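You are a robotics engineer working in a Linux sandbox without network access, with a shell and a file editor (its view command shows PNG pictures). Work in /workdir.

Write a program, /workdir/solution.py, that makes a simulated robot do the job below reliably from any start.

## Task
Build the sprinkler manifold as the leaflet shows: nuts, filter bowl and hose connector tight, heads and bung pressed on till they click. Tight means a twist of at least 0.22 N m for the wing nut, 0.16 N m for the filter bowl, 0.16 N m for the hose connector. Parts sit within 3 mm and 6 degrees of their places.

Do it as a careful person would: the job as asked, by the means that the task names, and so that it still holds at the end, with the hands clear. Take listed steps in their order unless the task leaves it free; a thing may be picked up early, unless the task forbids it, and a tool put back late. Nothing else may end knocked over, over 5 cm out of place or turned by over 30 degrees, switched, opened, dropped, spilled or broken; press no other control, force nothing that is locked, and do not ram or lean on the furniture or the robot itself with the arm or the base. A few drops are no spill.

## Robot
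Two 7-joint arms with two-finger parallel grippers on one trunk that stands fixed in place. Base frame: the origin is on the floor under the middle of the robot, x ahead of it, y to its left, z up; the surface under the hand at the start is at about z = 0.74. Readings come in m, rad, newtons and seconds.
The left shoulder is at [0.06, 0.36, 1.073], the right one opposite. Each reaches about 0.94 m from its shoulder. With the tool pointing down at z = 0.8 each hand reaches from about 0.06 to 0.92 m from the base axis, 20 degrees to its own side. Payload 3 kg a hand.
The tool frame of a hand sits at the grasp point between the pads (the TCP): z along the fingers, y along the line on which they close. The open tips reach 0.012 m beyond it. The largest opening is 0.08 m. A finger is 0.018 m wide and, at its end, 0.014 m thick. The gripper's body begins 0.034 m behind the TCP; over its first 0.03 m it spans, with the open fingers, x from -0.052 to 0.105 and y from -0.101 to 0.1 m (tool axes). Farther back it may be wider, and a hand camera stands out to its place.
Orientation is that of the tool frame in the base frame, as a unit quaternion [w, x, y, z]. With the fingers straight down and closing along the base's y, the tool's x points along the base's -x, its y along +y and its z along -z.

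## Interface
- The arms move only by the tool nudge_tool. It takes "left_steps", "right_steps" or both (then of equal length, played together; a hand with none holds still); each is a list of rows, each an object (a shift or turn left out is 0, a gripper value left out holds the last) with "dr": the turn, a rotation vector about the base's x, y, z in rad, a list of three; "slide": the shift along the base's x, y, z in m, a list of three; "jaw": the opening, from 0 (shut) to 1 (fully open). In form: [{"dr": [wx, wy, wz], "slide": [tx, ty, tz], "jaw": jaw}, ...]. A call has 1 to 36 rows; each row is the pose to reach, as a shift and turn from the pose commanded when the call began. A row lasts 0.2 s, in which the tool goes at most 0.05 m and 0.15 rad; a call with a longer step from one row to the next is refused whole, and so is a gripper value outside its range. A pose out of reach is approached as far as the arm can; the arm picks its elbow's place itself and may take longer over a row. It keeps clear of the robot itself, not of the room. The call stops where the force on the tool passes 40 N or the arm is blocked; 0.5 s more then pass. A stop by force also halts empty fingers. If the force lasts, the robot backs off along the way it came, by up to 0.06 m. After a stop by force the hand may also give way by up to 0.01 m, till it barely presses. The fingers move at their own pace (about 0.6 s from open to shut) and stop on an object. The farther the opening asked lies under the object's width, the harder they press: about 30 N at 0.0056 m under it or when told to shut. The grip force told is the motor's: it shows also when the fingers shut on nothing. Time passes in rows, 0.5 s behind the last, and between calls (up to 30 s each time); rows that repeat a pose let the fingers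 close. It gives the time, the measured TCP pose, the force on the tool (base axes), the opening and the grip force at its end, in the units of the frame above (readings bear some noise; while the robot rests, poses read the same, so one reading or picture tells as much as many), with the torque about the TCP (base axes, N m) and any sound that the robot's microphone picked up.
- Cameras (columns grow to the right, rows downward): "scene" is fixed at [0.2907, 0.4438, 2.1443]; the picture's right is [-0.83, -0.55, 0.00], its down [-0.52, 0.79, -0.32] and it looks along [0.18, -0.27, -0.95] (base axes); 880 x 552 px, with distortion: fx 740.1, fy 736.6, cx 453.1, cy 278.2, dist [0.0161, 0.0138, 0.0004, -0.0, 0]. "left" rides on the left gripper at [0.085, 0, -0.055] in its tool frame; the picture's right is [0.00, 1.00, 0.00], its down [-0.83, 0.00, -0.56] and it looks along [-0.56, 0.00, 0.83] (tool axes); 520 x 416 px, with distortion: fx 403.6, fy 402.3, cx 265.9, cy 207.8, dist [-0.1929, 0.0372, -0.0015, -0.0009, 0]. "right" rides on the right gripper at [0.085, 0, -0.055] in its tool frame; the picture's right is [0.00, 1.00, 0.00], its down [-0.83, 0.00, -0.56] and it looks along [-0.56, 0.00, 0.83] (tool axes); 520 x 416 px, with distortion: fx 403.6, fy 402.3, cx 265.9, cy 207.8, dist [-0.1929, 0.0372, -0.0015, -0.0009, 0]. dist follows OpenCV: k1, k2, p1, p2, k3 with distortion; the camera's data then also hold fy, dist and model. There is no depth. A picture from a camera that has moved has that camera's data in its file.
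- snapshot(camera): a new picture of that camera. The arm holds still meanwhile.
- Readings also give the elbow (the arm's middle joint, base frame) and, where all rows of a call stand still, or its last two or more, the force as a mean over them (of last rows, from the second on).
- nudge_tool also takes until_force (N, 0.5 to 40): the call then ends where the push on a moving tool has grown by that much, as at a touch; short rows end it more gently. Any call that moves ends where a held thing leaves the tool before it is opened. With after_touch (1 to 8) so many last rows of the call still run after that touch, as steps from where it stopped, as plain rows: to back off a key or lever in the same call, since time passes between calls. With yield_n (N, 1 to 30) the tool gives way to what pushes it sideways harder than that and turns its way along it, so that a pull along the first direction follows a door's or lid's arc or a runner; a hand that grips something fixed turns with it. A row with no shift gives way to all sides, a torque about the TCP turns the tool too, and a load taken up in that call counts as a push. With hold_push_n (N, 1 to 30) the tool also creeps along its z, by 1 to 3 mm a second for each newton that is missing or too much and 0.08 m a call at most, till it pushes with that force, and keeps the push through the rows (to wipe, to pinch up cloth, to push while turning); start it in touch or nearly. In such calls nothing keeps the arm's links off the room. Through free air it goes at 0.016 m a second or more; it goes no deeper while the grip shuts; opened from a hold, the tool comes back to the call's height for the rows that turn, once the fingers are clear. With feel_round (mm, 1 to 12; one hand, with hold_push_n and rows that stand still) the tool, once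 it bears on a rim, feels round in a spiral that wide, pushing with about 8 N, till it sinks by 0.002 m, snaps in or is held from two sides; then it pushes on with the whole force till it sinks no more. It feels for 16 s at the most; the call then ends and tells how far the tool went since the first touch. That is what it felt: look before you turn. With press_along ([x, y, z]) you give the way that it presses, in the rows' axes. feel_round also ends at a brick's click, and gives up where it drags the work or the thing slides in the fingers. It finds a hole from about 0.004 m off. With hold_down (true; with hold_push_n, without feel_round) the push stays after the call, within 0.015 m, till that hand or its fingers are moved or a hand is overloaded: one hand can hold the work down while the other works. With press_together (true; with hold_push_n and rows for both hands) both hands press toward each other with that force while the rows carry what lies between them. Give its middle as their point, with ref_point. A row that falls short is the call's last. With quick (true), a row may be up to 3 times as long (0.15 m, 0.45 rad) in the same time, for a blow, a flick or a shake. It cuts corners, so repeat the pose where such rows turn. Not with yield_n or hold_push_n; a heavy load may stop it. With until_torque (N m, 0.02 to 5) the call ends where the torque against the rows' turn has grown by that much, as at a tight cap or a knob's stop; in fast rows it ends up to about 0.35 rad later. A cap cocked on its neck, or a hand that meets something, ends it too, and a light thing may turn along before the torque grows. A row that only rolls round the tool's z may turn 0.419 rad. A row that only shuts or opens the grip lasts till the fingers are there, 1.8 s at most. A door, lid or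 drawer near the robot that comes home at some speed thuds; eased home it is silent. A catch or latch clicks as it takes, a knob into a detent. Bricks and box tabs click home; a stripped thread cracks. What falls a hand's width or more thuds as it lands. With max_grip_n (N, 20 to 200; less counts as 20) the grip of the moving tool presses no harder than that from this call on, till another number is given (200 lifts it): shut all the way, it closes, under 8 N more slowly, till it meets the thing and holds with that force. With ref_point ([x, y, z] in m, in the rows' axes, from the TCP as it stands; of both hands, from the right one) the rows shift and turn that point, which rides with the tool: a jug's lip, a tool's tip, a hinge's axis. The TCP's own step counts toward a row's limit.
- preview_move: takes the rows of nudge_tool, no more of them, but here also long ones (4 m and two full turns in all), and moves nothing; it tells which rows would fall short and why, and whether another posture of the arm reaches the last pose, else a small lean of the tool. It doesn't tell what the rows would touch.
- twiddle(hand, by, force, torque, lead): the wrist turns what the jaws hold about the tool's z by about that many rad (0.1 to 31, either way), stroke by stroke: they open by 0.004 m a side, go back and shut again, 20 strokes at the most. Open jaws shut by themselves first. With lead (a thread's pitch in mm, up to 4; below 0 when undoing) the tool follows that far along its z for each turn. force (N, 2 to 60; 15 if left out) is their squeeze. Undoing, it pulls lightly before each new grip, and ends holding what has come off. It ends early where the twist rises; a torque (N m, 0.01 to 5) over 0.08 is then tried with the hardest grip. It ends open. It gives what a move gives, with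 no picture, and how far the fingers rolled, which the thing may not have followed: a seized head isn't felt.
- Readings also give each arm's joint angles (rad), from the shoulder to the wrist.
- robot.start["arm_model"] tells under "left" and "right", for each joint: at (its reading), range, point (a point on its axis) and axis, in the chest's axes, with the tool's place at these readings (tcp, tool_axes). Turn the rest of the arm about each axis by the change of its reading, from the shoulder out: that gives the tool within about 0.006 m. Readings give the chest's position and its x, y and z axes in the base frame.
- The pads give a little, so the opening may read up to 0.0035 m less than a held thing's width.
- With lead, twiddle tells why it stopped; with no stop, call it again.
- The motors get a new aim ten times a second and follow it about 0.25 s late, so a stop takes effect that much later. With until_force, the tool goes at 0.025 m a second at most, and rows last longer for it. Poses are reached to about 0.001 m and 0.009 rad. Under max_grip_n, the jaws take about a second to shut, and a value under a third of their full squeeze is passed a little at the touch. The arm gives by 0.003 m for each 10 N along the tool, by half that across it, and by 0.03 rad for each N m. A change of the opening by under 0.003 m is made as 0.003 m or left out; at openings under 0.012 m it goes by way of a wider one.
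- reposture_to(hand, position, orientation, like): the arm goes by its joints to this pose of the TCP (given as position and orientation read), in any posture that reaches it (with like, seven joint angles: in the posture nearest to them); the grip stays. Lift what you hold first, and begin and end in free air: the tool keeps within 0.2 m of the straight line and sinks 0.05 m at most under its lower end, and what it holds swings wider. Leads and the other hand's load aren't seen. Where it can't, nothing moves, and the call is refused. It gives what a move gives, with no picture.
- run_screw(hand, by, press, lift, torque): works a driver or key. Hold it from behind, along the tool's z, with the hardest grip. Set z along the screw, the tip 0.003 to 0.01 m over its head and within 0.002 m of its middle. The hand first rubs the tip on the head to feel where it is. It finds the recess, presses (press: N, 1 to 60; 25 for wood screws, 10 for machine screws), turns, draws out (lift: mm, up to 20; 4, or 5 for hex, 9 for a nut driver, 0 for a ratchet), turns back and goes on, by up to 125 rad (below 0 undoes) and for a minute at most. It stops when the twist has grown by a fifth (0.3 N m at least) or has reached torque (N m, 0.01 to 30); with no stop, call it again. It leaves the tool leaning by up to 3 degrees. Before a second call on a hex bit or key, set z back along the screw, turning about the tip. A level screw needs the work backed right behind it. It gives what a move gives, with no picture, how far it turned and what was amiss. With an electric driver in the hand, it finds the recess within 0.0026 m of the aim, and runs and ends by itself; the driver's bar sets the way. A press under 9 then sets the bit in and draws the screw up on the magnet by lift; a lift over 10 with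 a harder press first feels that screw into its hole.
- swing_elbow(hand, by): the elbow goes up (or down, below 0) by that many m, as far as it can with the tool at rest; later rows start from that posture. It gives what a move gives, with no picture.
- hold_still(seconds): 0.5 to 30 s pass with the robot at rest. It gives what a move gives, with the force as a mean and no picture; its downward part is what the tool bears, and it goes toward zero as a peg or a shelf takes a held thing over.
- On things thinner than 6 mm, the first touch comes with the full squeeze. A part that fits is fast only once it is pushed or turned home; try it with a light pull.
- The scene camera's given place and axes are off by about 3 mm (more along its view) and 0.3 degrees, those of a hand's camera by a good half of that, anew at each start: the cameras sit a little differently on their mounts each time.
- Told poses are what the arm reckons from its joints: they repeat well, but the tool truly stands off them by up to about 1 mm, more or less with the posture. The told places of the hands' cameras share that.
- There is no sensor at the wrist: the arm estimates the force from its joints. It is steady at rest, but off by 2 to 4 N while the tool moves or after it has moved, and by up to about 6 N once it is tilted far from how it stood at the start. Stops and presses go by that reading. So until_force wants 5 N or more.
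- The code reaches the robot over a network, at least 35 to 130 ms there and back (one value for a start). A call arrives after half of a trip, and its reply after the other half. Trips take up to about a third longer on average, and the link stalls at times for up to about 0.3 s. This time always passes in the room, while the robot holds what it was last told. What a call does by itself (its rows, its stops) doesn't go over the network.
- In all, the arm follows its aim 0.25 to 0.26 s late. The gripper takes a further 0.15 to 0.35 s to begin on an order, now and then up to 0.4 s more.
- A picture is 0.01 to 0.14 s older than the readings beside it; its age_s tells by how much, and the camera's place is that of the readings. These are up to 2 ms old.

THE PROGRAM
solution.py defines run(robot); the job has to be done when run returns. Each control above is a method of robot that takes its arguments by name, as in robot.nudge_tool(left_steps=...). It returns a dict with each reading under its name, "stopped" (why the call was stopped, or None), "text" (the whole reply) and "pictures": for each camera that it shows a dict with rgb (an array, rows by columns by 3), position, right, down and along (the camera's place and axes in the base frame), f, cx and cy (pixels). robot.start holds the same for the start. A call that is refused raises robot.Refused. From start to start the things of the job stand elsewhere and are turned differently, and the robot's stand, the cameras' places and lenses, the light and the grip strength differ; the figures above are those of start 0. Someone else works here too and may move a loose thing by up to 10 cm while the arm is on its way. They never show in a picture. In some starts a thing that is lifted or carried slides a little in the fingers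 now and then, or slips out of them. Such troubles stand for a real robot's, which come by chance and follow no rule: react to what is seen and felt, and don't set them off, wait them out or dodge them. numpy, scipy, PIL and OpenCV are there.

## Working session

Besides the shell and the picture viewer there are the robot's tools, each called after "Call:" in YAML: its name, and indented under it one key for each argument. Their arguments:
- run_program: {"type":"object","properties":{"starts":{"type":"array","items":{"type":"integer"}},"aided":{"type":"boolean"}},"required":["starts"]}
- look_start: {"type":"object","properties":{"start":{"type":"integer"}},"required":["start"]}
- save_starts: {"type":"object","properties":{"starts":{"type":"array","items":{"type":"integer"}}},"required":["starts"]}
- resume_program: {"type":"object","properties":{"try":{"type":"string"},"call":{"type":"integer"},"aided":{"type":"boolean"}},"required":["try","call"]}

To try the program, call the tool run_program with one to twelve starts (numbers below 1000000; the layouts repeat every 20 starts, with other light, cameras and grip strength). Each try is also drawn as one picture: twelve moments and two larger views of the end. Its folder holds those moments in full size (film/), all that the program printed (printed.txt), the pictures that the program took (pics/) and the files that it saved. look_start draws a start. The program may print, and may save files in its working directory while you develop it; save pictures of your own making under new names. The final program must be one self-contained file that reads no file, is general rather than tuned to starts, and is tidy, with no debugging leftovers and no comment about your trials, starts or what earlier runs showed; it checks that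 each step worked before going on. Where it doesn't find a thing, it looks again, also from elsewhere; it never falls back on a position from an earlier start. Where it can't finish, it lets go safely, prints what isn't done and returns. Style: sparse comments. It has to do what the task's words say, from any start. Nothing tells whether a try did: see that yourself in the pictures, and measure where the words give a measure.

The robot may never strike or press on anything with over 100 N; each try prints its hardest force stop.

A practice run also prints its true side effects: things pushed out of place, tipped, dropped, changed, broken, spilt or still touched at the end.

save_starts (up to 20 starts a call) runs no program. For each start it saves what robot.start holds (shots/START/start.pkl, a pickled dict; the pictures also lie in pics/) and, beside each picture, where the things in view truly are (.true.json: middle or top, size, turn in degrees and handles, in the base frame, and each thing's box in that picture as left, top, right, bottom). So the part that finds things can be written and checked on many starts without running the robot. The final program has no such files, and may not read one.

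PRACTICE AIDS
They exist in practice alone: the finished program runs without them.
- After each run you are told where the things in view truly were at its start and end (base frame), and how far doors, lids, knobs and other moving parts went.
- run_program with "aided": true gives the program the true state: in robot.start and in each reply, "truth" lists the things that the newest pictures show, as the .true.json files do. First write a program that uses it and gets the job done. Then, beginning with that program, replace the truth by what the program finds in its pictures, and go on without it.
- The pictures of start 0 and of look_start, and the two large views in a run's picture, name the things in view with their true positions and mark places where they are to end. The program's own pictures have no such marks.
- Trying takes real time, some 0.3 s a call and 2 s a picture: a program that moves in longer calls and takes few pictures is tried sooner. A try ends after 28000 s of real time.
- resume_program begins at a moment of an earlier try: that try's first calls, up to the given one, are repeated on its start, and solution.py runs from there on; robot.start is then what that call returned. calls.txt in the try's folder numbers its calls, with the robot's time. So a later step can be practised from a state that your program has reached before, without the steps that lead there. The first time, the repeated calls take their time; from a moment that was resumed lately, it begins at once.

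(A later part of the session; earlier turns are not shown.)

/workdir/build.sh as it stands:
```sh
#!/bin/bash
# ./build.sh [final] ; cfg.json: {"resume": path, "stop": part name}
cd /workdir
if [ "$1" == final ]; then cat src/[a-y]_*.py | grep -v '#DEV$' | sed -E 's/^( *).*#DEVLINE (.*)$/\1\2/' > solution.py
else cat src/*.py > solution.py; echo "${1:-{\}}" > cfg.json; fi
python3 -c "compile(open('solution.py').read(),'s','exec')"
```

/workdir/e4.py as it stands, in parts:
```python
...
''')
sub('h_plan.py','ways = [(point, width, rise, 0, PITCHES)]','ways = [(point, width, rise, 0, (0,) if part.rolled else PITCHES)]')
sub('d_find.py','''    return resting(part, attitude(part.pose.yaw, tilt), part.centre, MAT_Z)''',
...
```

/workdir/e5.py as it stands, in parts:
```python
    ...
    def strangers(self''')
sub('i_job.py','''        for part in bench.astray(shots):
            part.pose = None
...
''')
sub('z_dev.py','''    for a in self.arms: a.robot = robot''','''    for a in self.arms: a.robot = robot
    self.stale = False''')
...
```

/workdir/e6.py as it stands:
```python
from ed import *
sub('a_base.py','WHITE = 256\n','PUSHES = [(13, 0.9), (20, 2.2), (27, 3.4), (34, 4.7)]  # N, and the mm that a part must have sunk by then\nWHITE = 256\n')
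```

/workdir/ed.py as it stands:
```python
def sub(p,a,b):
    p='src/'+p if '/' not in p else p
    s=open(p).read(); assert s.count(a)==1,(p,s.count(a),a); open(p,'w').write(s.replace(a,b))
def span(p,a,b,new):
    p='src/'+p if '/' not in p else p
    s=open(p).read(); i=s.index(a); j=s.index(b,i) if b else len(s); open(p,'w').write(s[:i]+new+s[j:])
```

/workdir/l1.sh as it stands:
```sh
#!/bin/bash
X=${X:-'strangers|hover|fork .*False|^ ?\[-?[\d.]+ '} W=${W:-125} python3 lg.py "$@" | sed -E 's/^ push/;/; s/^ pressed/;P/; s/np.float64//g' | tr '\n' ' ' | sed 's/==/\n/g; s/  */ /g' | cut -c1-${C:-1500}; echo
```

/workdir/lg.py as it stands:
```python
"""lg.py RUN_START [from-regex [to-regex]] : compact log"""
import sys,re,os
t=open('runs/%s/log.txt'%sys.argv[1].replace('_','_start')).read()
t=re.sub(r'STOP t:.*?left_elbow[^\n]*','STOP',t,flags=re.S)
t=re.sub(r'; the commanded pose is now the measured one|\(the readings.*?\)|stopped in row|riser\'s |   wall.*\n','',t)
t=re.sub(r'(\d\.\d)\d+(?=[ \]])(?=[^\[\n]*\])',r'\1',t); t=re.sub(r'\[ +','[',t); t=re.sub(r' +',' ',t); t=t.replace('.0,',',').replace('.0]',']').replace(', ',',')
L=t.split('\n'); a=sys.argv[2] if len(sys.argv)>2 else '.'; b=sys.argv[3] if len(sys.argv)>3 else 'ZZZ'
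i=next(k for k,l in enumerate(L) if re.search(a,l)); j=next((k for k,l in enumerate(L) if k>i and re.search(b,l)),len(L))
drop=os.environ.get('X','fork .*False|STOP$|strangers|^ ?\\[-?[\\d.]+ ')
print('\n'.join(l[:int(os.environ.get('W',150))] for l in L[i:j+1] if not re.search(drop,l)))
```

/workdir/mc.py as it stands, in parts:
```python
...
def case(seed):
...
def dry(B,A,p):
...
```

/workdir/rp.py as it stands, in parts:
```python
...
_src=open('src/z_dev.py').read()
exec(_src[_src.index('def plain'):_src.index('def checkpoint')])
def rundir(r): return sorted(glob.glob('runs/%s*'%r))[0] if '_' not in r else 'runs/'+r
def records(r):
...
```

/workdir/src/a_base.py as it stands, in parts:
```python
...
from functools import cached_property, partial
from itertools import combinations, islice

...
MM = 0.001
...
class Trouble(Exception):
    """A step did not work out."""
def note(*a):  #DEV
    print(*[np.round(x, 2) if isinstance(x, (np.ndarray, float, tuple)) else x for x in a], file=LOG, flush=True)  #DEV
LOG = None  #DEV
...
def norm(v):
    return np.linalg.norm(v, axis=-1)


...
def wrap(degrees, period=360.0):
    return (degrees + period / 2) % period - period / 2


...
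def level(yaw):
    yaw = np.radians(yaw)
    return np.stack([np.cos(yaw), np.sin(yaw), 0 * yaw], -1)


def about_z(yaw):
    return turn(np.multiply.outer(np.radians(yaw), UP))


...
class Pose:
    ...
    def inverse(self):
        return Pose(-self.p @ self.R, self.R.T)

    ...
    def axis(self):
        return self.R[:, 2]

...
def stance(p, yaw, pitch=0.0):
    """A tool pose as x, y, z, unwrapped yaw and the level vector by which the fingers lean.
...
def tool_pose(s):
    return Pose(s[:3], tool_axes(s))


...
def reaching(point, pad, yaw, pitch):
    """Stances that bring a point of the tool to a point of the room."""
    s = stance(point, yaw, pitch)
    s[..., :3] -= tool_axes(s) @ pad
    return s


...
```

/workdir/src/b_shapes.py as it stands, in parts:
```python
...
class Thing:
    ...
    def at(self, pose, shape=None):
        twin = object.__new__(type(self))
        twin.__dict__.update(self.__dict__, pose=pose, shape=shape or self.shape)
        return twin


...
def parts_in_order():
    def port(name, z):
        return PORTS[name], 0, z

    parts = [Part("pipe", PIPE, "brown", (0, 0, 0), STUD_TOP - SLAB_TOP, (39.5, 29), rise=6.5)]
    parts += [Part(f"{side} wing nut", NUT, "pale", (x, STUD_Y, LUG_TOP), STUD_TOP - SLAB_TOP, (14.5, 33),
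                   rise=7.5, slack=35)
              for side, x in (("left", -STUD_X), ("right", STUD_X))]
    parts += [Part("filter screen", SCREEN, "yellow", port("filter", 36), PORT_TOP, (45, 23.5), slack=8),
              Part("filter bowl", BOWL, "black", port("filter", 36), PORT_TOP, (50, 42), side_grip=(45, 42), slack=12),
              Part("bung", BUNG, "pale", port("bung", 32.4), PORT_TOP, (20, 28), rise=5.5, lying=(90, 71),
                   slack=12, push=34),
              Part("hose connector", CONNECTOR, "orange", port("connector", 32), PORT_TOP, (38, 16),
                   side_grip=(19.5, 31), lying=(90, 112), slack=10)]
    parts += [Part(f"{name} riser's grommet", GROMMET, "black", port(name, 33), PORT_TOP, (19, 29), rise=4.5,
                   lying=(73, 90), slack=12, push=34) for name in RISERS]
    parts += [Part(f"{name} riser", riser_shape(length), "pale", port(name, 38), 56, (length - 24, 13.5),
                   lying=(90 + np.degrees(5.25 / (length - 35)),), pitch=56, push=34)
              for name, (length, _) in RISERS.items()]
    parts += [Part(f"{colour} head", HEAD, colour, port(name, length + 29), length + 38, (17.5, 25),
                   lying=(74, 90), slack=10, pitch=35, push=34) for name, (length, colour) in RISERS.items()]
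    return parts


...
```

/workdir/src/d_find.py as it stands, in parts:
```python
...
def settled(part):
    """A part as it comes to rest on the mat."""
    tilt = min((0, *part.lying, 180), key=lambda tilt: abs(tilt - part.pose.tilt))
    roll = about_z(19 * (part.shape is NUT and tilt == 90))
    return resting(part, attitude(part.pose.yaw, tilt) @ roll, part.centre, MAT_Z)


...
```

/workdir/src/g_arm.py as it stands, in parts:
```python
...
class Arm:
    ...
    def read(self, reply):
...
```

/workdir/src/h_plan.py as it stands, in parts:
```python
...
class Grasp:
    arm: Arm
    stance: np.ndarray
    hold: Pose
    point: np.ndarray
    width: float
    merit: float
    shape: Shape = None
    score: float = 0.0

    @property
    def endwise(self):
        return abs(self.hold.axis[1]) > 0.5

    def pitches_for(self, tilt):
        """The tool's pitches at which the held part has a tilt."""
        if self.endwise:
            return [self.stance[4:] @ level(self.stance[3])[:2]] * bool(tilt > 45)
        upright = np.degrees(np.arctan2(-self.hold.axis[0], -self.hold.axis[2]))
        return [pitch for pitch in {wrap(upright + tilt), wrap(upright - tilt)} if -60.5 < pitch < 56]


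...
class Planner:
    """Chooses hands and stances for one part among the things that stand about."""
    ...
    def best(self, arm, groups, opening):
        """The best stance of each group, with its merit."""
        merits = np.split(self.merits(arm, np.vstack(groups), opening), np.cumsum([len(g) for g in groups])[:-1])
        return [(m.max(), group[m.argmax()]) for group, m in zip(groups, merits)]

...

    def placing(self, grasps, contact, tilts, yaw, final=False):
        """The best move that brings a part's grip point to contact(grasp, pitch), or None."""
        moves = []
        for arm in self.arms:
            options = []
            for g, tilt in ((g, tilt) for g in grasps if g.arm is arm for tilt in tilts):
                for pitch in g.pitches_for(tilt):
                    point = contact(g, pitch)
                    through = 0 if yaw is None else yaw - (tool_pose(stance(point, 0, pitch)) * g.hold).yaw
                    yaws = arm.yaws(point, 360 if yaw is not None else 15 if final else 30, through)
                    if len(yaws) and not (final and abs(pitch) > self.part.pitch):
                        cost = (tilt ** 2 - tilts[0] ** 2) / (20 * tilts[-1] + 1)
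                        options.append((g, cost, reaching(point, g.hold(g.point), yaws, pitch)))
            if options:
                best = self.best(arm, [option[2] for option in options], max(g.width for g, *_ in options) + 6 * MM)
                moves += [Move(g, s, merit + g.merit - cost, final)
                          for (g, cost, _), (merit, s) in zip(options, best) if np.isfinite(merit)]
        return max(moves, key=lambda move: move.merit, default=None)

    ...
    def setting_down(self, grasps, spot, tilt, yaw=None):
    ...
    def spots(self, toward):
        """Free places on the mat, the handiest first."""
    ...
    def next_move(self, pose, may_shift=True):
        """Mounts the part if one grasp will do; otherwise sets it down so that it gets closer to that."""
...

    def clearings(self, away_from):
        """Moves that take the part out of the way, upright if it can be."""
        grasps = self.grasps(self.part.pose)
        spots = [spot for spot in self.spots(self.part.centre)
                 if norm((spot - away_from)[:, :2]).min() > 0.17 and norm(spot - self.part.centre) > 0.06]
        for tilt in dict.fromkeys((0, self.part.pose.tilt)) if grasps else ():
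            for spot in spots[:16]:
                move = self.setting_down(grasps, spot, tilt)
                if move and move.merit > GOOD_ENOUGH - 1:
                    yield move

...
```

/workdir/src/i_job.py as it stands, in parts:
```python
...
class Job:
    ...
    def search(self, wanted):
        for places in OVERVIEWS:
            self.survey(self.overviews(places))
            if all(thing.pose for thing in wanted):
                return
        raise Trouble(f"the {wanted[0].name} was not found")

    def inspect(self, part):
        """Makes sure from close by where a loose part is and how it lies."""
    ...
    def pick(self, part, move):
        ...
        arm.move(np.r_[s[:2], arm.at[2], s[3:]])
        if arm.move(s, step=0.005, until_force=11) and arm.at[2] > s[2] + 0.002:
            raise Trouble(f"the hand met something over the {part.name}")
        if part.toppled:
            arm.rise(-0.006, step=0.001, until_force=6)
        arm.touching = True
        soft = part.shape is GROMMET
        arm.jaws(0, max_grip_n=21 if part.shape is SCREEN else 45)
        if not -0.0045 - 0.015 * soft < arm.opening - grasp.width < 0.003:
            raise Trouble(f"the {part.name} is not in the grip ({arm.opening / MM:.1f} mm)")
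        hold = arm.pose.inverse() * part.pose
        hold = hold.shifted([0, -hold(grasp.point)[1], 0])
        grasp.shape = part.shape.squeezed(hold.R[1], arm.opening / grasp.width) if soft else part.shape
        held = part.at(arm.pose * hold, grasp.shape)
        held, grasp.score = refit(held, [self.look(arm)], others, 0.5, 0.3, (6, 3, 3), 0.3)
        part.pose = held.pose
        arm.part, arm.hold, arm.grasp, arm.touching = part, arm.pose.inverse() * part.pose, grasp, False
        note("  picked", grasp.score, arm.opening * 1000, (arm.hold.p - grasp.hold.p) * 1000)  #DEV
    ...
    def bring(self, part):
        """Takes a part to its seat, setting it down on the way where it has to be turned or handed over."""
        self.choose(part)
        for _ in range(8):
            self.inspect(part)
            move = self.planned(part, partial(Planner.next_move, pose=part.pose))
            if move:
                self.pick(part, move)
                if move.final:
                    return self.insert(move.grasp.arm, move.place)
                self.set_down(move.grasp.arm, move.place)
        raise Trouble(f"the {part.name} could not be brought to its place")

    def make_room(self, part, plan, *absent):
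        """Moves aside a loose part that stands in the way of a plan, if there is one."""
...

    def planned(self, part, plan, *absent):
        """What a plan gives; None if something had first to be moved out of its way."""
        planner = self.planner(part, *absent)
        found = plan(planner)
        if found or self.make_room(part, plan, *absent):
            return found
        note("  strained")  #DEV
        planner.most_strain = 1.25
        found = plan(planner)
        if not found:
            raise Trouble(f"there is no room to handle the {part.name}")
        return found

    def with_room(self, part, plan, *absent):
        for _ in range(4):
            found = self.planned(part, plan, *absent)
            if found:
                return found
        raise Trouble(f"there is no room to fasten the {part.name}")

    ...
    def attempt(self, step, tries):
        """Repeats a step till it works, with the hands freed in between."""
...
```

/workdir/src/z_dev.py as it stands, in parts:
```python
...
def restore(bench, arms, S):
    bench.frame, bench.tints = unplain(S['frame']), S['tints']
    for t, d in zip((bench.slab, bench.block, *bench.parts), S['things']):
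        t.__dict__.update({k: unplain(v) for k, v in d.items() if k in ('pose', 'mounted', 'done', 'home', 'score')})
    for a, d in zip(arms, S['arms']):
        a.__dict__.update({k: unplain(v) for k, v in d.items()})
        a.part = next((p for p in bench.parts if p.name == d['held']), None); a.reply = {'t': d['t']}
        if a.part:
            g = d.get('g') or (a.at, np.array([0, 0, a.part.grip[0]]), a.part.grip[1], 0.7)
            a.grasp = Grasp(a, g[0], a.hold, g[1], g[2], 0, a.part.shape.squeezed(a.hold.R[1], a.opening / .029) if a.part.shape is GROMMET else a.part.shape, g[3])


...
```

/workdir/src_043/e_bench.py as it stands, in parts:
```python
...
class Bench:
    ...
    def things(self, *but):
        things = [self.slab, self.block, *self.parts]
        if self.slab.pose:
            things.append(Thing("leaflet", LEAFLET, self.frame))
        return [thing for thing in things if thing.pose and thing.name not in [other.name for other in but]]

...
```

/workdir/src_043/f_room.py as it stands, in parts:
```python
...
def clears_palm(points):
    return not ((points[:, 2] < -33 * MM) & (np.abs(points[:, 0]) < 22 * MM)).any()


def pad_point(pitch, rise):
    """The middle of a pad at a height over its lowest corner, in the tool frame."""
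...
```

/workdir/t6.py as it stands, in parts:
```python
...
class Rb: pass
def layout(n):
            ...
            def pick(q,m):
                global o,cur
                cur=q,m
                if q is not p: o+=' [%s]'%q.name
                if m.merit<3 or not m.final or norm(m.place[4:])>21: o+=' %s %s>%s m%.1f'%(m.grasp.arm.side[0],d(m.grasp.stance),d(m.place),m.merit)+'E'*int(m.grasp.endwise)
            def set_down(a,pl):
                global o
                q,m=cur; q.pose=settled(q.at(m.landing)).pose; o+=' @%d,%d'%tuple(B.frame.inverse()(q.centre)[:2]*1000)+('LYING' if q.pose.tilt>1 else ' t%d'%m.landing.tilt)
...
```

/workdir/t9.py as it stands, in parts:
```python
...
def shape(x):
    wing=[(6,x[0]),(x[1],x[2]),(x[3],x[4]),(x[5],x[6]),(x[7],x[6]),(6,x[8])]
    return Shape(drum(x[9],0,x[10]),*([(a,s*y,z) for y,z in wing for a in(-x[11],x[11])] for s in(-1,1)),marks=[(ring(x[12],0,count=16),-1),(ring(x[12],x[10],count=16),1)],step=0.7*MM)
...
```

```bash
cd /workdir && cp mc_fail.txt mc_f0.txt && cat > e7.py <<'EOF'
from ed import *
sub('h_plan.py',"""    merit: float
    shape: Shape = None""","""    merit: float
    rough: bool = False
    shape: Shape = None""")
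sub('z_dev.py',"g[1], g[2], 0, a.part.shape","g[1], g[2], 0, False, a.part.shape")
sub('h_plan.py',"""        if self.endwise:
            return [self.stance[4:] @ level(self.stance[3])[:2]] * bool(tilt > 45)""","""        if self.endwise or self.rough:
            return [self.stance[4:] @ level(self.stance[3])[:2]] * bool(tilt > 45 or self.rough)""")
sub('h_plan.py',"""    def placing(self, grasps""",'''    def rough_grasps(self):
        """Grasps from any side, in which the jaws may turn the part as they shut."""
        part, pose, found = self.part, self.part.pose, []
        skin, ends = pose(part.shape.skin), max(0, part.shape.height / 2 - 12 * MM)
        if 1 < pose.tilt < 179:
            places = np.linspace(-ends, ends, 2 * round(ends / (16 * MM)) + 1)
        else:
            places = [ends * pose.axis[2]]
        for along, by in product(places, range(0, 180, 15)):
            middle = part.centre + along * pose.axis
            x, y, _ = ((skin - middle) @ about_z(pose.yaw + by)).T
            y = y[np.abs(x) < 16 * MM]
            middle, width = middle + (y.min() + y.max()) / 2 * level(pose.yaw + by + 90), np.ptp(y)
            rise = min(7 * MM, middle[2] - part.bottom - 1.4 * MM)
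            cost = abs(along) / 0.03 + abs(wrap(by, 90)) / 45 + width / 0.08
            for arm in self.arms * bool(width < 0.072):
                yaws = arm.yaws(middle, 180, pose.yaw + by)
                groups = [reaching(middle + off * MM * level(yaws), pad_point(pitch, rise), yaws, pitch)
                          for pitch in (0, 15, 30, 42, -15, -30, -45) for off in (0, -5, 5)]
                for k, (merit, s) in enumerate(self.best(arm, groups, width + 9 * MM)):
                    hold = tool_pose(s).inverse() * pose
                    if np.isfinite(merit) and clears_palm(hold(part.shape.skin)):
                        found.append(Grasp(arm, s, hold, pose.inverse()(middle), width, merit - cost - bool(k % 3), True))
        return sorted(found, key=lambda grasp: -grasp.merit)[:20]

    def placing(self, grasps''')
sub('h_plan.py',"""    def clearings(self, away_from):""",'''    def fetching(self):
        """Takes the part out of a tight corner, to a free place where it lies as it did."""
        grasps = self.rough_grasps()
        for spot in self.spots(self.part.centre)[:16] if grasps else ():
            move = self.setting_down(grasps, spot, self.part.pose.tilt)
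            if move and self.next_move(settled(self.part.at(move.landing)).pose):
                return move

    def clearings(self, away_from):''')
sub('a_base.py',"combinations, islice","combinations, islice, product")
span('i_job.py',"    def planned(","    def with_room",'''    def planned(self, part, plans, *absent):
        """What the first workable plan gives; None if something had first to be moved out of its way."""
        for plan in plans:
            planner = self.planner(part, *absent)
            found = plan(planner)
            if found or self.make_room(part, plan, *absent):
                return found
            if LOG: note("  strained")  #DEV
            planner.most_strain = 1.25
            found = plan(planner)
            if found:
                return found
        raise Trouble(f"there is no room to handle the {part.name}")

''')
sub('i_job.py',"self.planned(part, plan, *absent)","self.planned(part, [plan], *absent)")
sub('i_job.py',"self.planned(part, partial(Planner.next_move, pose=part.pose))","self.planned(part, [partial(Planner.next_move, pose=part.pose), Planner.fetching])")
sub('i_job.py',"""        if not -0.0045 - 0.015 * soft < arm.opening - grasp.width < 0.003:
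""","""        if not (0.0085 if soft or grasp.rough else grasp.width - 0.0045) < arm.opening < grasp.width + 0.003:
""")
EOF
python3 e7.py; time timeout 570 ./py mc.py mc_f0.txt; cat mc_fail.txt | cut -c1-100
```

```text
48 failed 10 mean s 6.5 max 80.11441802978516
4 blue head t0 y89 [112, 28, 38] g0 
31 green head t74 y-30 [82, -30, 37] g0 
57 long grommet t73 y-145 [10, -28, 38] g0 
84 short riser t97 y29 [84, 43, 35] g0 
116 right wing nut t90 y-94 [26, -35, 32] g0 
124 medium riser t95 y-16 [100, 31, 35] g0 
126 left wing nut t180 y123 [-34, -44, 34] g0 
132 right wing nut t121 y149 [2, -25, 31] g0 
162 left wing nut t0 y85 [-13, -22, 34] g0 
174 blue head t74 y-89 [83, -31, 37] g0 
real	2m45.721s
user	5m7.852s
sys	0m3.884s
```

```bash
cd /workdir && cp mc_fail.txt mc_f1.txt && cat > e7.py <<'EOF'
from ed import *
span('h_plan.py',"            rise = min(7 * MM, middle[2]","        return sorted(found, key=lambda grasp: -grasp.merit)[:20]",'''            deep = min(7 * MM, middle[2] - part.bottom - 1.4 * MM)
            ways = list(product((0, 15, 30, 42, -15, -30, -45), (0, -6 * MM, 6 * MM), (deep, MM)))
            cost = abs(along) / 0.03 + abs(wrap(by, 90)) / 45 + width / 0.08
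            for arm in self.arms * bool(width < 0.072):
                yaws = arm.yaws(middle, 180, pose.yaw + by)
                groups = [reaching(middle + off * level(yaws), pad_point(pitch, rise), yaws, pitch)
                          for pitch, off, rise in ways]
                for (_, off, rise), (merit, s) in zip(ways, self.best(arm, groups, width + 9 * MM)):
                    hold, merit = tool_pose(s).inverse() * pose, merit - cost - bool(off) - 2 * (rise < deep)
                    if np.isfinite(merit) and clears_palm(hold(part.shape.skin)):
                        found.append(Grasp(arm, s, hold, pose.inverse()(middle), width, merit, rough=True))
''')
EOF
python3 e7.py; time timeout 570 ./py mc.py mc_f1.txt; cat mc_fail.txt | cut -c1-100
cat > t26.py <<'EOF'
from mc import *
import rp
for r,k,name in (('045_start134',443,'filter bowl'),('045_start137',492,'hose connector')):
    R=rp.records(r); S=R[k][3]
    B=Bench(); A=layout(int(r[-3:])%20)[1]
    exec(rp._src[rp._src.index('def plain'):rp._src.index('def checkpoint')]); restore(B,A,S)
    t0=time.time(); print(dry(B,A,next(p for p in B.parts if p.name==name)),time.time()-t0)
EOF
./py t26.py
```

```text
10 failed 10 mean s 14.4 max 94.56288647651672
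4 blue head t0 y89 [112, 28, 38] g0 
31 green head t74 y-30 [82, -30, 37] g0 
57 long grommet t73 y-145 [10, -28, 38] g0 
84 short riser t97 y29 [84, 43, 35] g0 
116 right wing nut t90 y-94 [26, -35, 32] g0 
124 medium riser t95 y-16 [100, 31, 35] g0 
126 left wing nut t180 y123 [-34, -44, 34] g0 
132 right wing nut t121 y149 [2, -25, 31] g0 
162 left wing nut t0 y85 [-13, -22, 34] g0 
174 blue head t74 y-89 [83, -31, 37] g0 
(True, ['l0/15>-90/15 m5.7 z31E', 'l-195/20>30/-58 m3.5 z45', 'l0/-10>75/-10 m7.6 z50']) 8.156975984573364
(True, ['r21/0>30/0 m7.5 z35', 'l-135/-48>-90/35 m4.4 z19', 'l45/10>-45/10 m6.9 z38']) 4.904253721237183
real	1m50.518s
user	2m20.002s
sys	0m3.900s
```

```bash
cd /workdir && cat > t27.py <<'EOF'
from mc import *
for seed in (4,31,57,116,126,132,162,174):
    B,A,p=case(seed); P=Planner(B,A,p); g=P.rough_grasps()
    out=[len(g)]
    for t in B.things(p):
        if t.name in('slab','pipe','leaflet') or getattr(t,'mounted',0) and norm(t.centre-p.centre)<0.09:
            n=len(Planner(B,A,p,(t,)).rough_grasps())
            if n: out.append((t.name,n))
    print(seed,p.name,out,flush=True)
EOF
timeout 500 ./py t27.py
```

```text
4 blue head [0]
31 green head [0]
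57 long riser's grommet [0, ('pipe', 20)]
116 right wing nut [0, ('pipe', 20)]
126 left wing nut [20, ('slab', 20), ('pipe', 20), ('leaflet', 20)]
132 right wing nut [0, ('pipe', 20)]
162 left wing nut [0, ('slab', 8), ('pipe', 20)]
174 blue head [0, ('right wing nut', 1)]
```

```bash
cd /workdir && cat > e7.py <<'EOF'
from ed import *
span('h_plan.py',"            deep = min(7 * MM, middle[2]","        return sorted(found, key=lambda grasp: -grasp.merit)[:20]",'''            rise = min(7 * MM, middle[2] - part.bottom - 1.4 * MM)
            cost = abs(along) / 0.03 + abs(wrap(by, 90)) / 45 + width / 0.08
            for arm in self.arms * bool(width < 0.072):
                yaws = arm.yaws(middle, 180, pose.yaw + by)
                groups = [reaching(middle + off * level(yaws), pad_point(pitch, rise), yaws, pitch)
                          for pitch, off in ways]
                for (_, off), (merit, s) in zip(ways, self.best(arm, groups, width + 9 * MM)):
                    hold, merit = tool_pose(s).inverse() * pose, merit - cost - bool(off)
                    if np.isfinite(merit) and clears_palm(hold(part.shape.skin)):
                        found.append(Grasp(arm, s, hold, pose.inverse()(middle), width, merit, rough=True))
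''')
sub('h_plan.py',"        for along, by in product(places","        ways = list(product((0, 15, 30, 42, -15, -30, -45), (0, -5 * MM, 5 * MM)))\n        for along, by in product(places")
EOF
python3 e7.py; cat > x8.py <<'EOF'
import traceback, inspect as _i, textwrap
_s=open('/workdir/src/h_plan.py').read(); _s=_s[_s.index('    def rough_grasps'):_s.index('    def placing')]
exec(textwrap.dedent(_s.replace('range(0, 180, 15)','BYS').replace('(0, 15, 30, 42, -15, -30, -45)','PIT')),globals()); Planner.rough_grasps=rough_grasps
def experiment(job):
    global BYS,PIT
    B=job.bench; n=int(os.getcwd().split('start')[-1]); r=np.random.default_rng(n)
    job.attempt(job.begin,2)
    for p in [q for q in B.parts[1:] if q.pose and q.pose.tilt>1]*2:
        BYS=[int(r.choice([0,30,45,60,90,120,150]))]; PIT=[(0,15,-15),(30,-30),(42,-45)][r.integers(3)]
        note('==',p.name,BYS,PIT)
        def step():
            job.inspect(p); m=job.planner(p).fetching()
            if not m: return note('none')
            note(' width',m.grasp.width*1000)
            job.pick(p,m); job.set_down(m.grasp.arm,m.place)
        try: job.attempt(step,2)
        except Exception: note('!!CRASH',traceback.format_exc()[-700:]); job.troubled=True
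    for p in B.parts: p.home=True
EOF
./build.sh '{"exp":"x8.py"}'
```

```text
(no output)
```

Call:
run_program:
  starts: [140,125,129,136]

```text
start 140: the program ran to its end; ended at 415 s after 185 calls; force stops 1, the hardest at 40 N; side effects: none; picture: runs/046_start140/film.png
truly, at the start (base frame, m): manifold pipe middle [0.53, 0.013, 0.775], turned -96.0 degrees; rubber grommet middle [0.487, -0.171, 0.763], turned 161.0 degrees; long riser middle [0.679, -0.299, 0.818], turned -96.0 degrees; rubber grommet middle [0.53, -0.241, 0.763], turned -159.0 degrees; short riser middle [0.745, -0.403, 0.762], turned 50.0 degrees; rubber grommet middle [0.451, -0.335, 0.763], turned -150.0 degrees; medium riser middle [0.686, -0.24, 0.808], turned -96.0 degrees; filter screen middle [0.518, 0.237, 0.779], turned 4.0 degrees; wing nut middle [0.564, 0.304, 0.759], turned -125.0 degrees; wing nut middle [0.555, 0.368, 0.759], turned -53.0 degrees; red sprinkler head middle [0.598, -0.25, 0.765], turned -165.0 degrees; green sprinkler head middle [0.541, -0.177, 0.765], turned 154.0 degrees; blue sprinkler head middle [0.584, -0.091, 0.765], turned -14.0 degrees; filter bowl middle [0.687, 0.37, 0.773], turned -179.0 degrees; hose connector middle [0.754, 0.351, 0.768], turned 78.0 degrees; flushing bung middle [0.842, 0.353, 0.765], turned 54.0 degrees
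truly, at the end (base frame, m): manifold pipe middle [0.53, 0.013, 0.775], turned -96.0 degrees; rubber grommet middle [0.487, -0.171, 0.763], turned 161.0 degrees; long riser middle [0.679, -0.299, 0.818], turned -96.0 degrees; rubber grommet middle [0.53, -0.241, 0.763], turned -159.0 degrees; short riser middle [0.744, -0.376, 0.762], turned 24.0 degrees; rubber grommet middle [0.451, -0.335, 0.763], turned -150.0 degrees; medium riser middle [0.686, -0.24, 0.808], turned -96.0 degrees; filter screen middle [0.518, 0.237, 0.779], turned 4.0 degrees; wing nut middle [0.643, 0.264, 0.759], turned 135.0 degrees; wing nut middle [0.566, 0.371, 0.759], turned -6.0 degrees; red sprinkler head middle [0.598, -0.25, 0.765], turned -165.0 degrees; green sprinkler head middle [0.541, -0.177, 0.765], turned 154.0 degrees; blue sprinkler head middle [0.584, -0.091, 0.765], turned -14.0 degrees; filter bowl middle [0.636, 0.344, 0.774], turned -50.0 degrees; hose connector middle [0.805, 0.248, 0.767], turned -120.0 degrees; flushing bung middle [0.842, 0.353, 0.765], turned 54.0 degrees
the left wing nut is not where it was
the left wing nut is not in the grip (8.5 mm)

start 125: the program ran to its end; ended at 323 s after 140 calls; force stops 0; side effects: none; picture: runs/046_start125/film.png
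truly, at the start (base frame, m): manifold pipe middle [0.536, 0.035, 0.775], turned 84.0 degrees; rubber grommet middle [0.596, -0.31, 0.763], turned -24.0 degrees; long riser middle [0.721, -0.312, 0.818], turned -93.0 degrees; rubber grommet middle [0.51, -0.359, 0.763], turned -87.0 degrees; short riser middle [0.649, -0.418, 0.792], turned 97.0 degrees; rubber grommet middle [0.597, -0.432, 0.763], turned 159.0 degrees; medium riser middle [0.724, -0.252, 0.808], turned -93.0 degrees; filter screen middle [0.548, 0.338, 0.779], turned 158.0 degrees; wing nut middle [0.587, 0.407, 0.759], turned 42.0 degrees; wing nut middle [0.555, 0.276, 0.759], turned 166.0 degrees; red sprinkler head middle [0.712, -0.552, 0.752], turned -11.0 degrees; green sprinkler head middle [0.562, -0.195, 0.765], turned -68.0 degrees; blue sprinkler head middle [0.523, -0.416, 0.765], turned -38.0 degrees; filter bowl middle [0.716, 0.224, 0.773], turned -13.0 degrees; hose connector middle [0.65, 0.368, 0.768], turned -1.0 degrees; flushing bung middle [0.731, 0.393, 0.765], turned 72.0 degrees
truly, at the end (base frame, m): manifold pipe middle [0.536, 0.035, 0.775], turned 84.0 degrees; rubber grommet middle [0.596, -0.31, 0.763], turned -24.0 degrees; long riser middle [0.721, -0.312, 0.818], turned -93.0 degrees; rubber grommet middle [0.51, -0.359, 0.763], turned -87.0 degrees; short riser middle [0.649, -0.418, 0.792], turned 97.0 degrees; rubber grommet middle [0.597, -0.432, 0.763], turned 159.0 degrees; medium riser middle [0.724, -0.252, 0.808], turned -93.0 degrees; wing nut middle [0.588, 0.342, 0.758], turned 72.0 degrees; wing nut middle [0.566, 0.231, 0.759], turned -30.0 degrees; red sprinkler head middle [0.781, -0.379, 0.764], turned 26.0 degrees; green sprinkler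 head middle [0.562, -0.195, 0.765], turned -68.0 degrees; blue sprinkler head middle [0.523, -0.416, 0.765], turned -38.0 degrees; filter bowl middle [0.735, 0.245, 0.774], turned 165.0 degrees; hose connector middle [0.665, 0.346, 0.767], turned 60.0 degrees; flushing bung middle [0.731, 0.393, 0.765], turned 72.0 degrees
the left wing nut is not where it was

start 129: the program ran to its end; ended at 380 s after 180 calls; force stops 0; side effects: none; picture: runs/046_start129/film.png
truly, at the start (base frame, m): manifold pipe middle [0.627, -0.019, 0.775], turned -88.0 degrees; rubber grommet middle [0.597, -0.453, 0.763], turned 142.0 degrees; long riser middle [0.819, -0.307, 0.818], turned -88.0 degrees; rubber grommet middle [0.612, -0.224, 0.763], turned -17.0 degrees; short riser middle [0.737, -0.415, 0.792], turned -128.0 degrees; rubber grommet middle [0.776, -0.476, 0.753], turned -32.0 degrees; medium riser middle [0.817, -0.247, 0.808], turned -88.0 degrees; filter screen middle [0.569, 0.274, 0.779], turned 141.0 degrees; wing nut middle [0.717, 0.259, 0.759], turned 5.0 degrees; wing nut middle [0.768, 0.252, 0.759], turned -23.0 degrees; red sprinkler head middle [0.86, -0.505, 0.753], turned 75.0 degrees; green sprinkler head middle [0.634, -0.387, 0.765], turned 17.0 degrees; blue sprinkler head middle [0.728, -0.238, 0.765], turned -21.0 degrees; filter bowl middle [0.608, 0.203, 0.773], turned 27.0 degrees; hose connector middle [0.747, 0.389, 0.768], turned 118.0 degrees; flushing bung middle [0.607, 0.354, 0.765], turned 153.0 degrees
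truly, at the end (base frame, m): manifold pipe middle [0.627, -0.019, 0.775], turned -88.0 degrees; rubber grommet middle [0.597, -0.453, 0.763], turned 142.0 degrees; long riser middle [0.819, -0.307, 0.818], turned -88.0 degrees; rubber grommet middle [0.612, -0.224, 0.763], turned -17.0 degrees; short riser middle [0.737, -0.415, 0.792], turned -128.0 degrees; rubber grommet middle [0.776, -0.476, 0.753], turned -32.0 degrees; medium riser middle [0.817, -0.247, 0.808], turned -88.0 degrees; wing nut middle [0.785, 0.248, 0.759], turned 93.0 degrees; red sprinkler head middle [0.86, -0.505, 0.753], turned 75.0 degrees; green sprinkler head middle [0.634, -0.387, 0.765], turned 17.0 degrees; blue sprinkler head middle [0.728, -0.238, 0.765], turned -21.0 degrees; filter bowl middle [0.599, 0.199, 0.774], turned -49.0 degrees; hose connector middle [0.78, 0.347, 0.768], turned 149.0 degrees

start 136: the program ran to its end; ended at 287 s after 134 calls; force stops 0; side effects: none; picture: runs/046_start136/film.png
truly, at the start (base frame, m): manifold pipe middle [0.521, 0.153, 0.775], turned -86.0 degrees; rubber grommet middle [0.614, -0.057, 0.763], turned -81.0 degrees; long riser middle [0.721, -0.129, 0.818], turned -86.0 degrees; rubber grommet middle [0.68, -0.285, 0.763], turned 81.0 degrees; short riser middle [0.514, -0.129, 0.792], turned 146.0 degrees; rubber grommet middle [0.502, -0.183, 0.763], turned 54.0 degrees; medium riser middle [0.718, -0.069, 0.808], turned -86.0 degrees; filter screen middle [0.724, 0.535, 0.779], turned -73.0 degrees; wing nut middle [0.675, 0.583, 0.759], turned 37.0 degrees; wing nut middle [0.591, 0.402, 0.759], turned 150.0 degrees; red sprinkler head middle [0.635, -0.234, 0.765], turned -139.0 degrees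; green sprinkler head middle [0.759, -0.261, 0.765], turned 171.0 degrees; blue sprinkler head middle [0.799, -0.211, 0.765], turned -137.0 degrees; filter bowl middle [0.471, 0.512, 0.773], turned -44.0 degrees; hose connector middle [0.669, 0.386, 0.768], turned 138.0 degrees; flushing bung middle [0.512, 0.413, 0.765], turned -100.0 degrees
truly, at the end (base frame, m): manifold pipe middle [0.521, 0.153, 0.775], turned -86.0 degrees; rubber grommet middle [0.614, -0.057, 0.763], turned -81.0 degrees; long riser middle [0.721, -0.129, 0.818], turned -86.0 degrees; rubber grommet middle [0.68, -0.285, 0.763], turned 81.0 degrees; short riser middle [0.514, -0.129, 0.792], turned 146.0 degrees; rubber grommet middle [0.502, -0.183, 0.763], turned 54.0 degrees; medium riser middle [0.718, -0.069, 0.808], turned -86.0 degrees; filter screen middle [0.724, 0.535, 0.779], turned -73.0 degrees; wing nut middle [0.675, 0.583, 0.759], turned 37.0 degrees; wing nut middle [0.61, 0.406, 0.758], turned 80.0 degrees; red sprinkler head middle [0.635, -0.234, 0.765], turned -139.0 degrees; green sprinkler head middle [0.759, -0.261, 0.765], turned 171.0 degrees; blue sprinkler head middle [0.799, -0.211, 0.765], turned -137.0 degrees; filter bowl middle [0.492, 0.512, 0.774], turned -60.0 degrees; hose connector middle [0.75, 0.43, 0.768], turned 150.0 degrees; flushing bung middle [0.512, 0.413, 0.765], turned -100.0 degrees
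the filter bowl is not where it was
```

```bash
cd /workdir && python3 - <<'EOF'
import re,glob
for f in sorted(glob.glob('runs/046_*/log.txt')):
    out=[]
    for sec in open(f).read().split('== ')[1:]:
        if 'none' in sec: continue
        h=sec.split('\n')[0]; o=[h.split(' [')[0].split()[-1][:4],re.search(r'\[(\d+)\]',h)[1]]
        for l in sec.split('\n')[1:]:
            for pat,fm in ((r'move .* \S+/(\S+) \S+ \S+ False','p%s'),(r'width (\d+)','w%s'),(r'picked \S+ (\d+)','o%s'),(r'set down (\w)\w+ (-?\d+)','%s%s'),(r'!! .*(not in the|not where|slipped|met)','!%s'),(r'limit at (\d+)','F%s')):
                m=re.search(pat,l)
                if m: o.append(fm%m.groups())
        out.append(' '.join(o))
    print(f[14:17],' | '.join(out))
EOF
grep -B4 -A3 "FORCE" runs/046_start140/log.txt runs/045_start139/log.txt -h | cut -c1-120; X='fork|stud|track|hover' C=1500 ./l1.sh 045_136 '== short riser call' '== medium riser call'
```

```text
125 nut 0 w33 p-30 o32 T-0 | bowl 45 w72 p-30 o71 T-0 | conn 90 w48 p-15 o47 T-0 | head 60 w30 p0 o28 T-0 | conn 45 w45 p0 o31 T-0
129 nut 60 w27 p-30 o8 T0 | nut 30 w31 p0 o30 T-0 | conn 150 w37 p42 o31 T0 | nut 30 w30 p-45 o14 T0 | nut 90 w19 p-30 o17 T-0 | bowl 150 w55 p-45 o42 T-0 | conn 120 w49 p0 o48 T-0
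136 nut 150 w31 p-15 o30 T-0 | bowl 0 w41 p-15 !not where w41 p-15 o41 T0 | conn 45 w43 p-30 o37 T0 | nut 0 w32 p-45 o14 T-0 | conn 90 w48 p0 o47 T0
140 nut 90 !not where w20 p-45 !not in the | nut 90 w19 p-30 o17 T-0 | bowl 150 w53 p-45 o42 T-0 | conn 30 w37 p0 o31 T0 | rise 45 w47 p-30 o22 T0 | nut 45 w29 p-30 o27 T0 | conn 45 w45 p0 o31 T-0

 short riser call 585 t 1344.7 cpu 62 [588][590] inspect short riser [(0.76,0,0,[281,-171,40])] move short riser left -45/0 -15/0 8.59 True 0 [597] picked 0.69 13.7 [0.2 -0.1 0.1] [599] hold 0.13 [0.0 -0.2 0] 0.16 [1.1 -0.2 0.4] 1.72 [0.5 0.7] !! the short riser does not sit right in the hand call 599 STOP it fell short [0.6 -0.1 0.8 -30.2 0.5 -0] [0.6 -0.1 0.8 -30. 0.1 -0] [0.5 0.8 0.1 1.4 -0.1 0.8 0.2] [2.6 2.8 11.4] STOP it fell short [0.6 -0.1 0.8 -29.9 0.4 -0.3] [0.6 -0.1 0.8 -30. 0.1 -0] [0.5 0.8 0.1 1.4 -0.1 0.8 0.2] [5.5 1. 25. ] !! the left arm was stopped: it fell short call 602 STOP it fell short [0.6 -0.1 0.8 -29.9 -0.4 -0.8] [0.6 -0.1 0.8 -29.9 0.4 -0.3] [0.5 0.8 0.1 1.4 -0.1 0.9 0.2] [1.2 0.7 0.1] [607][609][612][614] survey: missing [] weak [] [616][618] inspect short riser [(0.78,97,-31,[273,-36,10])] move short riser right -30/20 228/20 3.52 False 97 [624] picked 0.56 12.6 [0.6 0.1 0.4] set down True 0.08 untwist right [0.1 0.8 0.6 1.6 -0.5 1.2 -2.9] [634][636] inspect short riser [(0.77,97,-131,[108,-140,10])] move short riser left -131/-42 -120/55 4.03 True 0 [643] picked 0.56 12.6 [-0.3 0.0 -0.2] [645] hold 0.56 [-0.0 -0.1 -0] 0.57 [0.9 -0.1 -1.3] 0.82 [0.7 0.7] ; 7 2.0/18 [0.5 0.4 ] ; 13 4.7/18 [0.7 0.6 ] ; 20 18.8/18 [0.7 0.6 ] [653] seen 0.71 0.88 [0.0 -0.0 -1] 3.6 0.18 
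 medium riser call 653 t 1499.3 cpu 72 
```

```bash
cd /workdir && awk '/== short riser call/,/survey/' runs/045_start136/log.txt | tail -7 | cut -c1-200; sed -n '597,605p' runs/045_start136/calls.txt | tr '\n' ';'; cat ov.py | head -5; ./py rp.py 045_start136 597,599 "" 0 ro
```

```text
[599]  hold 0.13 [ 0.07 -0.24  0.02] 0.16 [ 1.11 -0.22  0.48] 1.72 [0.53 0.75]
!! the short riser does not sit right in the hand call 599
  STOP it fell short [  0.63  -0.1    0.83 -30.27   0.58  -0.04] [  0.62  -0.1    0.83 -30.     0.13  -0.07] [ 0.55  0.86  0.17  1.4  -0.18  0.89  0.25] [ 2.6  2.8 11.4]
  STOP it fell short [  0.63  -0.1    0.83 -29.91   0.49  -0.37] [  0.62  -0.1    0.83 -30.     0.13  -0.07] [ 0.55  0.86  0.18  1.4  -0.17  0.88  0.25] [ 5.5  1.  25. ]
!! the left arm was stopped: it fell short call 602
  STOP it fell short [  0.62  -0.1    0.85 -29.91  -0.46  -0.83] [  0.63  -0.1    0.86 -29.91   0.49  -0.37] [ 0.54  0.82  0.19  1.44 -0.16  0.9   0.24] [1.2 0.7 0.1]
[607][609][612][614] survey: missing [] weak []
597 1370.5 s snapshot;598 1375.2 s nudge_tool;599 1375.8 s snapshot;600 1376.8 s nudge_tool;601 1381.7 s nudge_tool;602 1382.9 s nudge_tool;603 1385.0 s nudge_tool;604 1385.8 s nudge_tool;605 1386.6 s nudge_tool;"""ov.py cols scale RUN_START:calls ... : overlays of the believed state (env T=thing name, K=crop)"""
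from rp import *
ims=[];lab=[]
for a in sys.argv[3:]:
    r,c=a.split(':'); R=records(r.replace('_','_start'))
```

View /workdir/v/a.png

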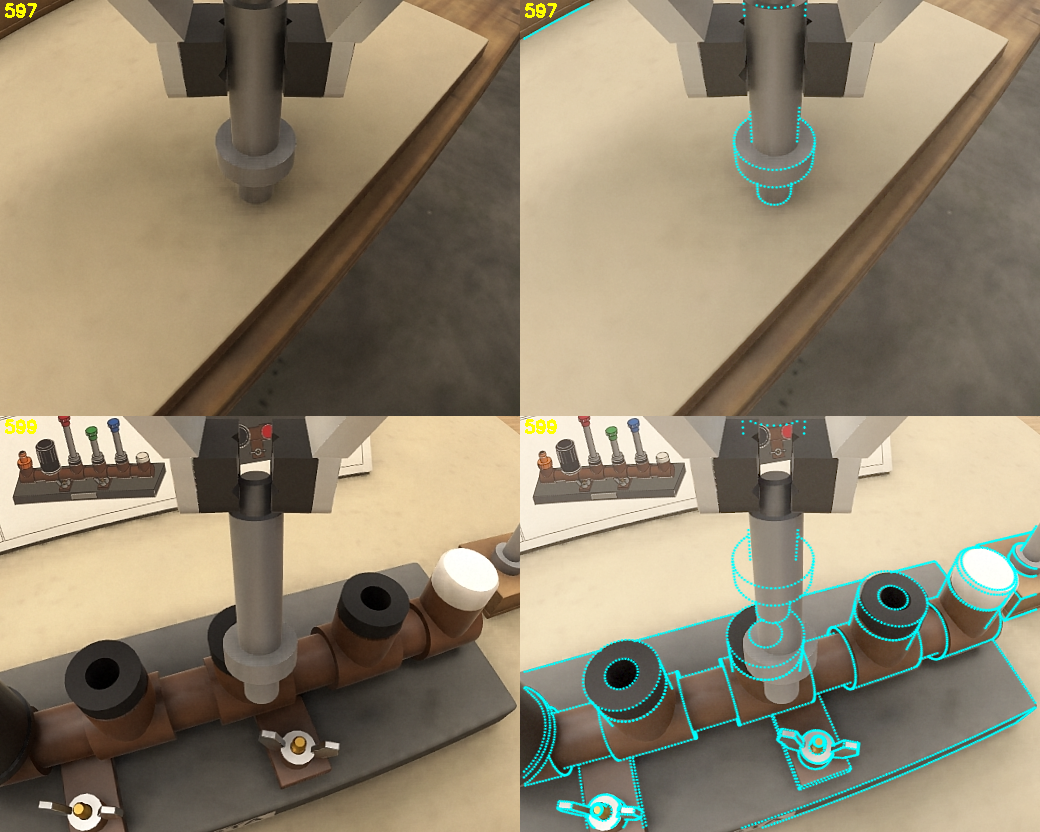

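```bash
cd /workdir && ls src && wc -l src/* && cat build.sh && grep -n "def " src/g_arm.py src/i_job.py
```

```text
a_base.py
b_shapes.py
c_sight.py
d_find.py
e_bench.py
f_room.py
g_arm.py
h_plan.py
i_job.py
z_dev.py
   142 src/a_base.py
   215 src/b_shapes.py
   194 src/c_sight.py
   190 src/d_find.py
   160 src/e_bench.py
    63 src/f_room.py
   153 src/g_arm.py
   341 src/h_plan.py
   624 src/i_job.py
    83 src/z_dev.py
  2165 total
#!/bin/bash
# ./build.sh [final] ; cfg.json: {"resume": path, "stop": part name}
cd /workdir
if [ "$1" == final ]; then cat src/[a-y]_*.py | grep -v '#DEV$' | sed -E 's/^( *).*#DEVLINE (.*)$/\1\2/' > solution.py
else cat src/*.py > solution.py; echo "${1:-{\}}" > cfg.json; fi
python3 -c "compile(open('solution.py').read(),'s','exec')"
src/g_arm.py:3:def stance_of(pose, near_yaw):
src/g_arm.py:10:    def __init__(self, robot, side):
src/g_arm.py:25:    def read(self, reply):
src/g_arm.py:38:    def load(self):
src/g_arm.py:42:    def contorted(self):
src/g_arm.py:46:    def bearing(self, p):
src/g_arm.py:49:    def yaws(self, p, step, through=0.0):
src/g_arm.py:55:    def forward(self, q):
src/g_arm.py:65:    def solve(self, stances):
src/g_arm.py:82:    def postures(self, stances):
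src/g_arm.py:91:    def send(self, path, jaw=None, **options):
src/g_arm.py:116:    def move(self, *stations, jaw=None, step=0.03, angle=7.5, **options):
src/g_arm.py:133:    def reposture(self, s):
src/g_arm.py:139:    def rise(self, by, **options):
src/g_arm.py:142:    def roll(self, yaw):
src/g_arm.py:145:    def jaws(self, opening, **options):
src/g_arm.py:148:    def let_go(self, opening):
src/i_job.py:4:    def __init__(self, robot):
src/i_job.py:9:    def planner(self, part, *absent):
src/i_job.py:14:    def travel(self, arm, goal, opening=None):
src/i_job.py:20:    def cross(self, arm, goal, opening=None):
src/i_job.py:25:    def follow(self, arm, goal, opening=None):
src/i_job.py:32:    def untwist(self, arm):
src/i_job.py:43:    def park(self, arm):
src/i_job.py:48:    def look(self, arm):
src/i_job.py:54:    def look_down(self, arm, point, distance, yaw):
src/i_job.py:66:    def look_at(self, thing, side):
src/i_job.py:74:    def overview(self, arm, places):
src/i_job.py:78:    def overviews(self, places):
src/i_job.py:81:    def begin(self):
src/i_job.py:101:    def calibrate(self, arm):
src/i_job.py:121:    def survey(self, shots=None):
src/i_job.py:135:    def search(self, wanted):
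src/i_job.py:142:    def inspect(self, part):
src/i_job.py:166:    def track(self, shot, load=()):
src/i_job.py:187:    def pick(self, part, move):
src/i_job.py:221:    def check_hold(self, arm, shot, pushed=False):
src/i_job.py:237:    def set_down(self, arm, place):
src/i_job.py:247:    def over_seat(self, arm, height):
src/i_job.py:257:    def sight(self, part, shot, load):
src/i_job.py:270:    def aim(self, arm, height, pushed):
src/i_job.py:283:    def push_in(self, arm, start):
src/i_job.py:300:    def insert(self, arm, place):
src/i_job.py:323:    def choose(self, part):
src/i_job.py:333:    def bring(self, part):
src/i_job.py:346:    def make_room(self, part, plan, *absent):
src/i_job.py:352:        def helpful(other, group):
src/i_job.py:370:    def planned(self, part, plans, *absent):
src/i_job.py:384:    def with_room(self, part, plan, *absent):
src/i_job.py:393:    def seated(self, part, shot):
src/i_job.py:412:    def height_of(self, part, arm=None):
src/i_job.py:427:    def press(self, part):
src/i_job.py:446:    def push_again(self, part):
src/i_job.py:465:    def screw(self, part):
src/i_job.py:494:    def spin(self, part):
src/i_job.py:538:    def fasten(self, part, arm):
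src/i_job.py:554:    def put_aside(self, arm):
src/i_job.py:564:    def recover(self):
src/i_job.py:579:    def attempt(self, step, tries):
src/i_job.py:595:    def mount(self, part):
src/i_job.py:603:    def build(self):
src/i_job.py:614:def run(robot):
```

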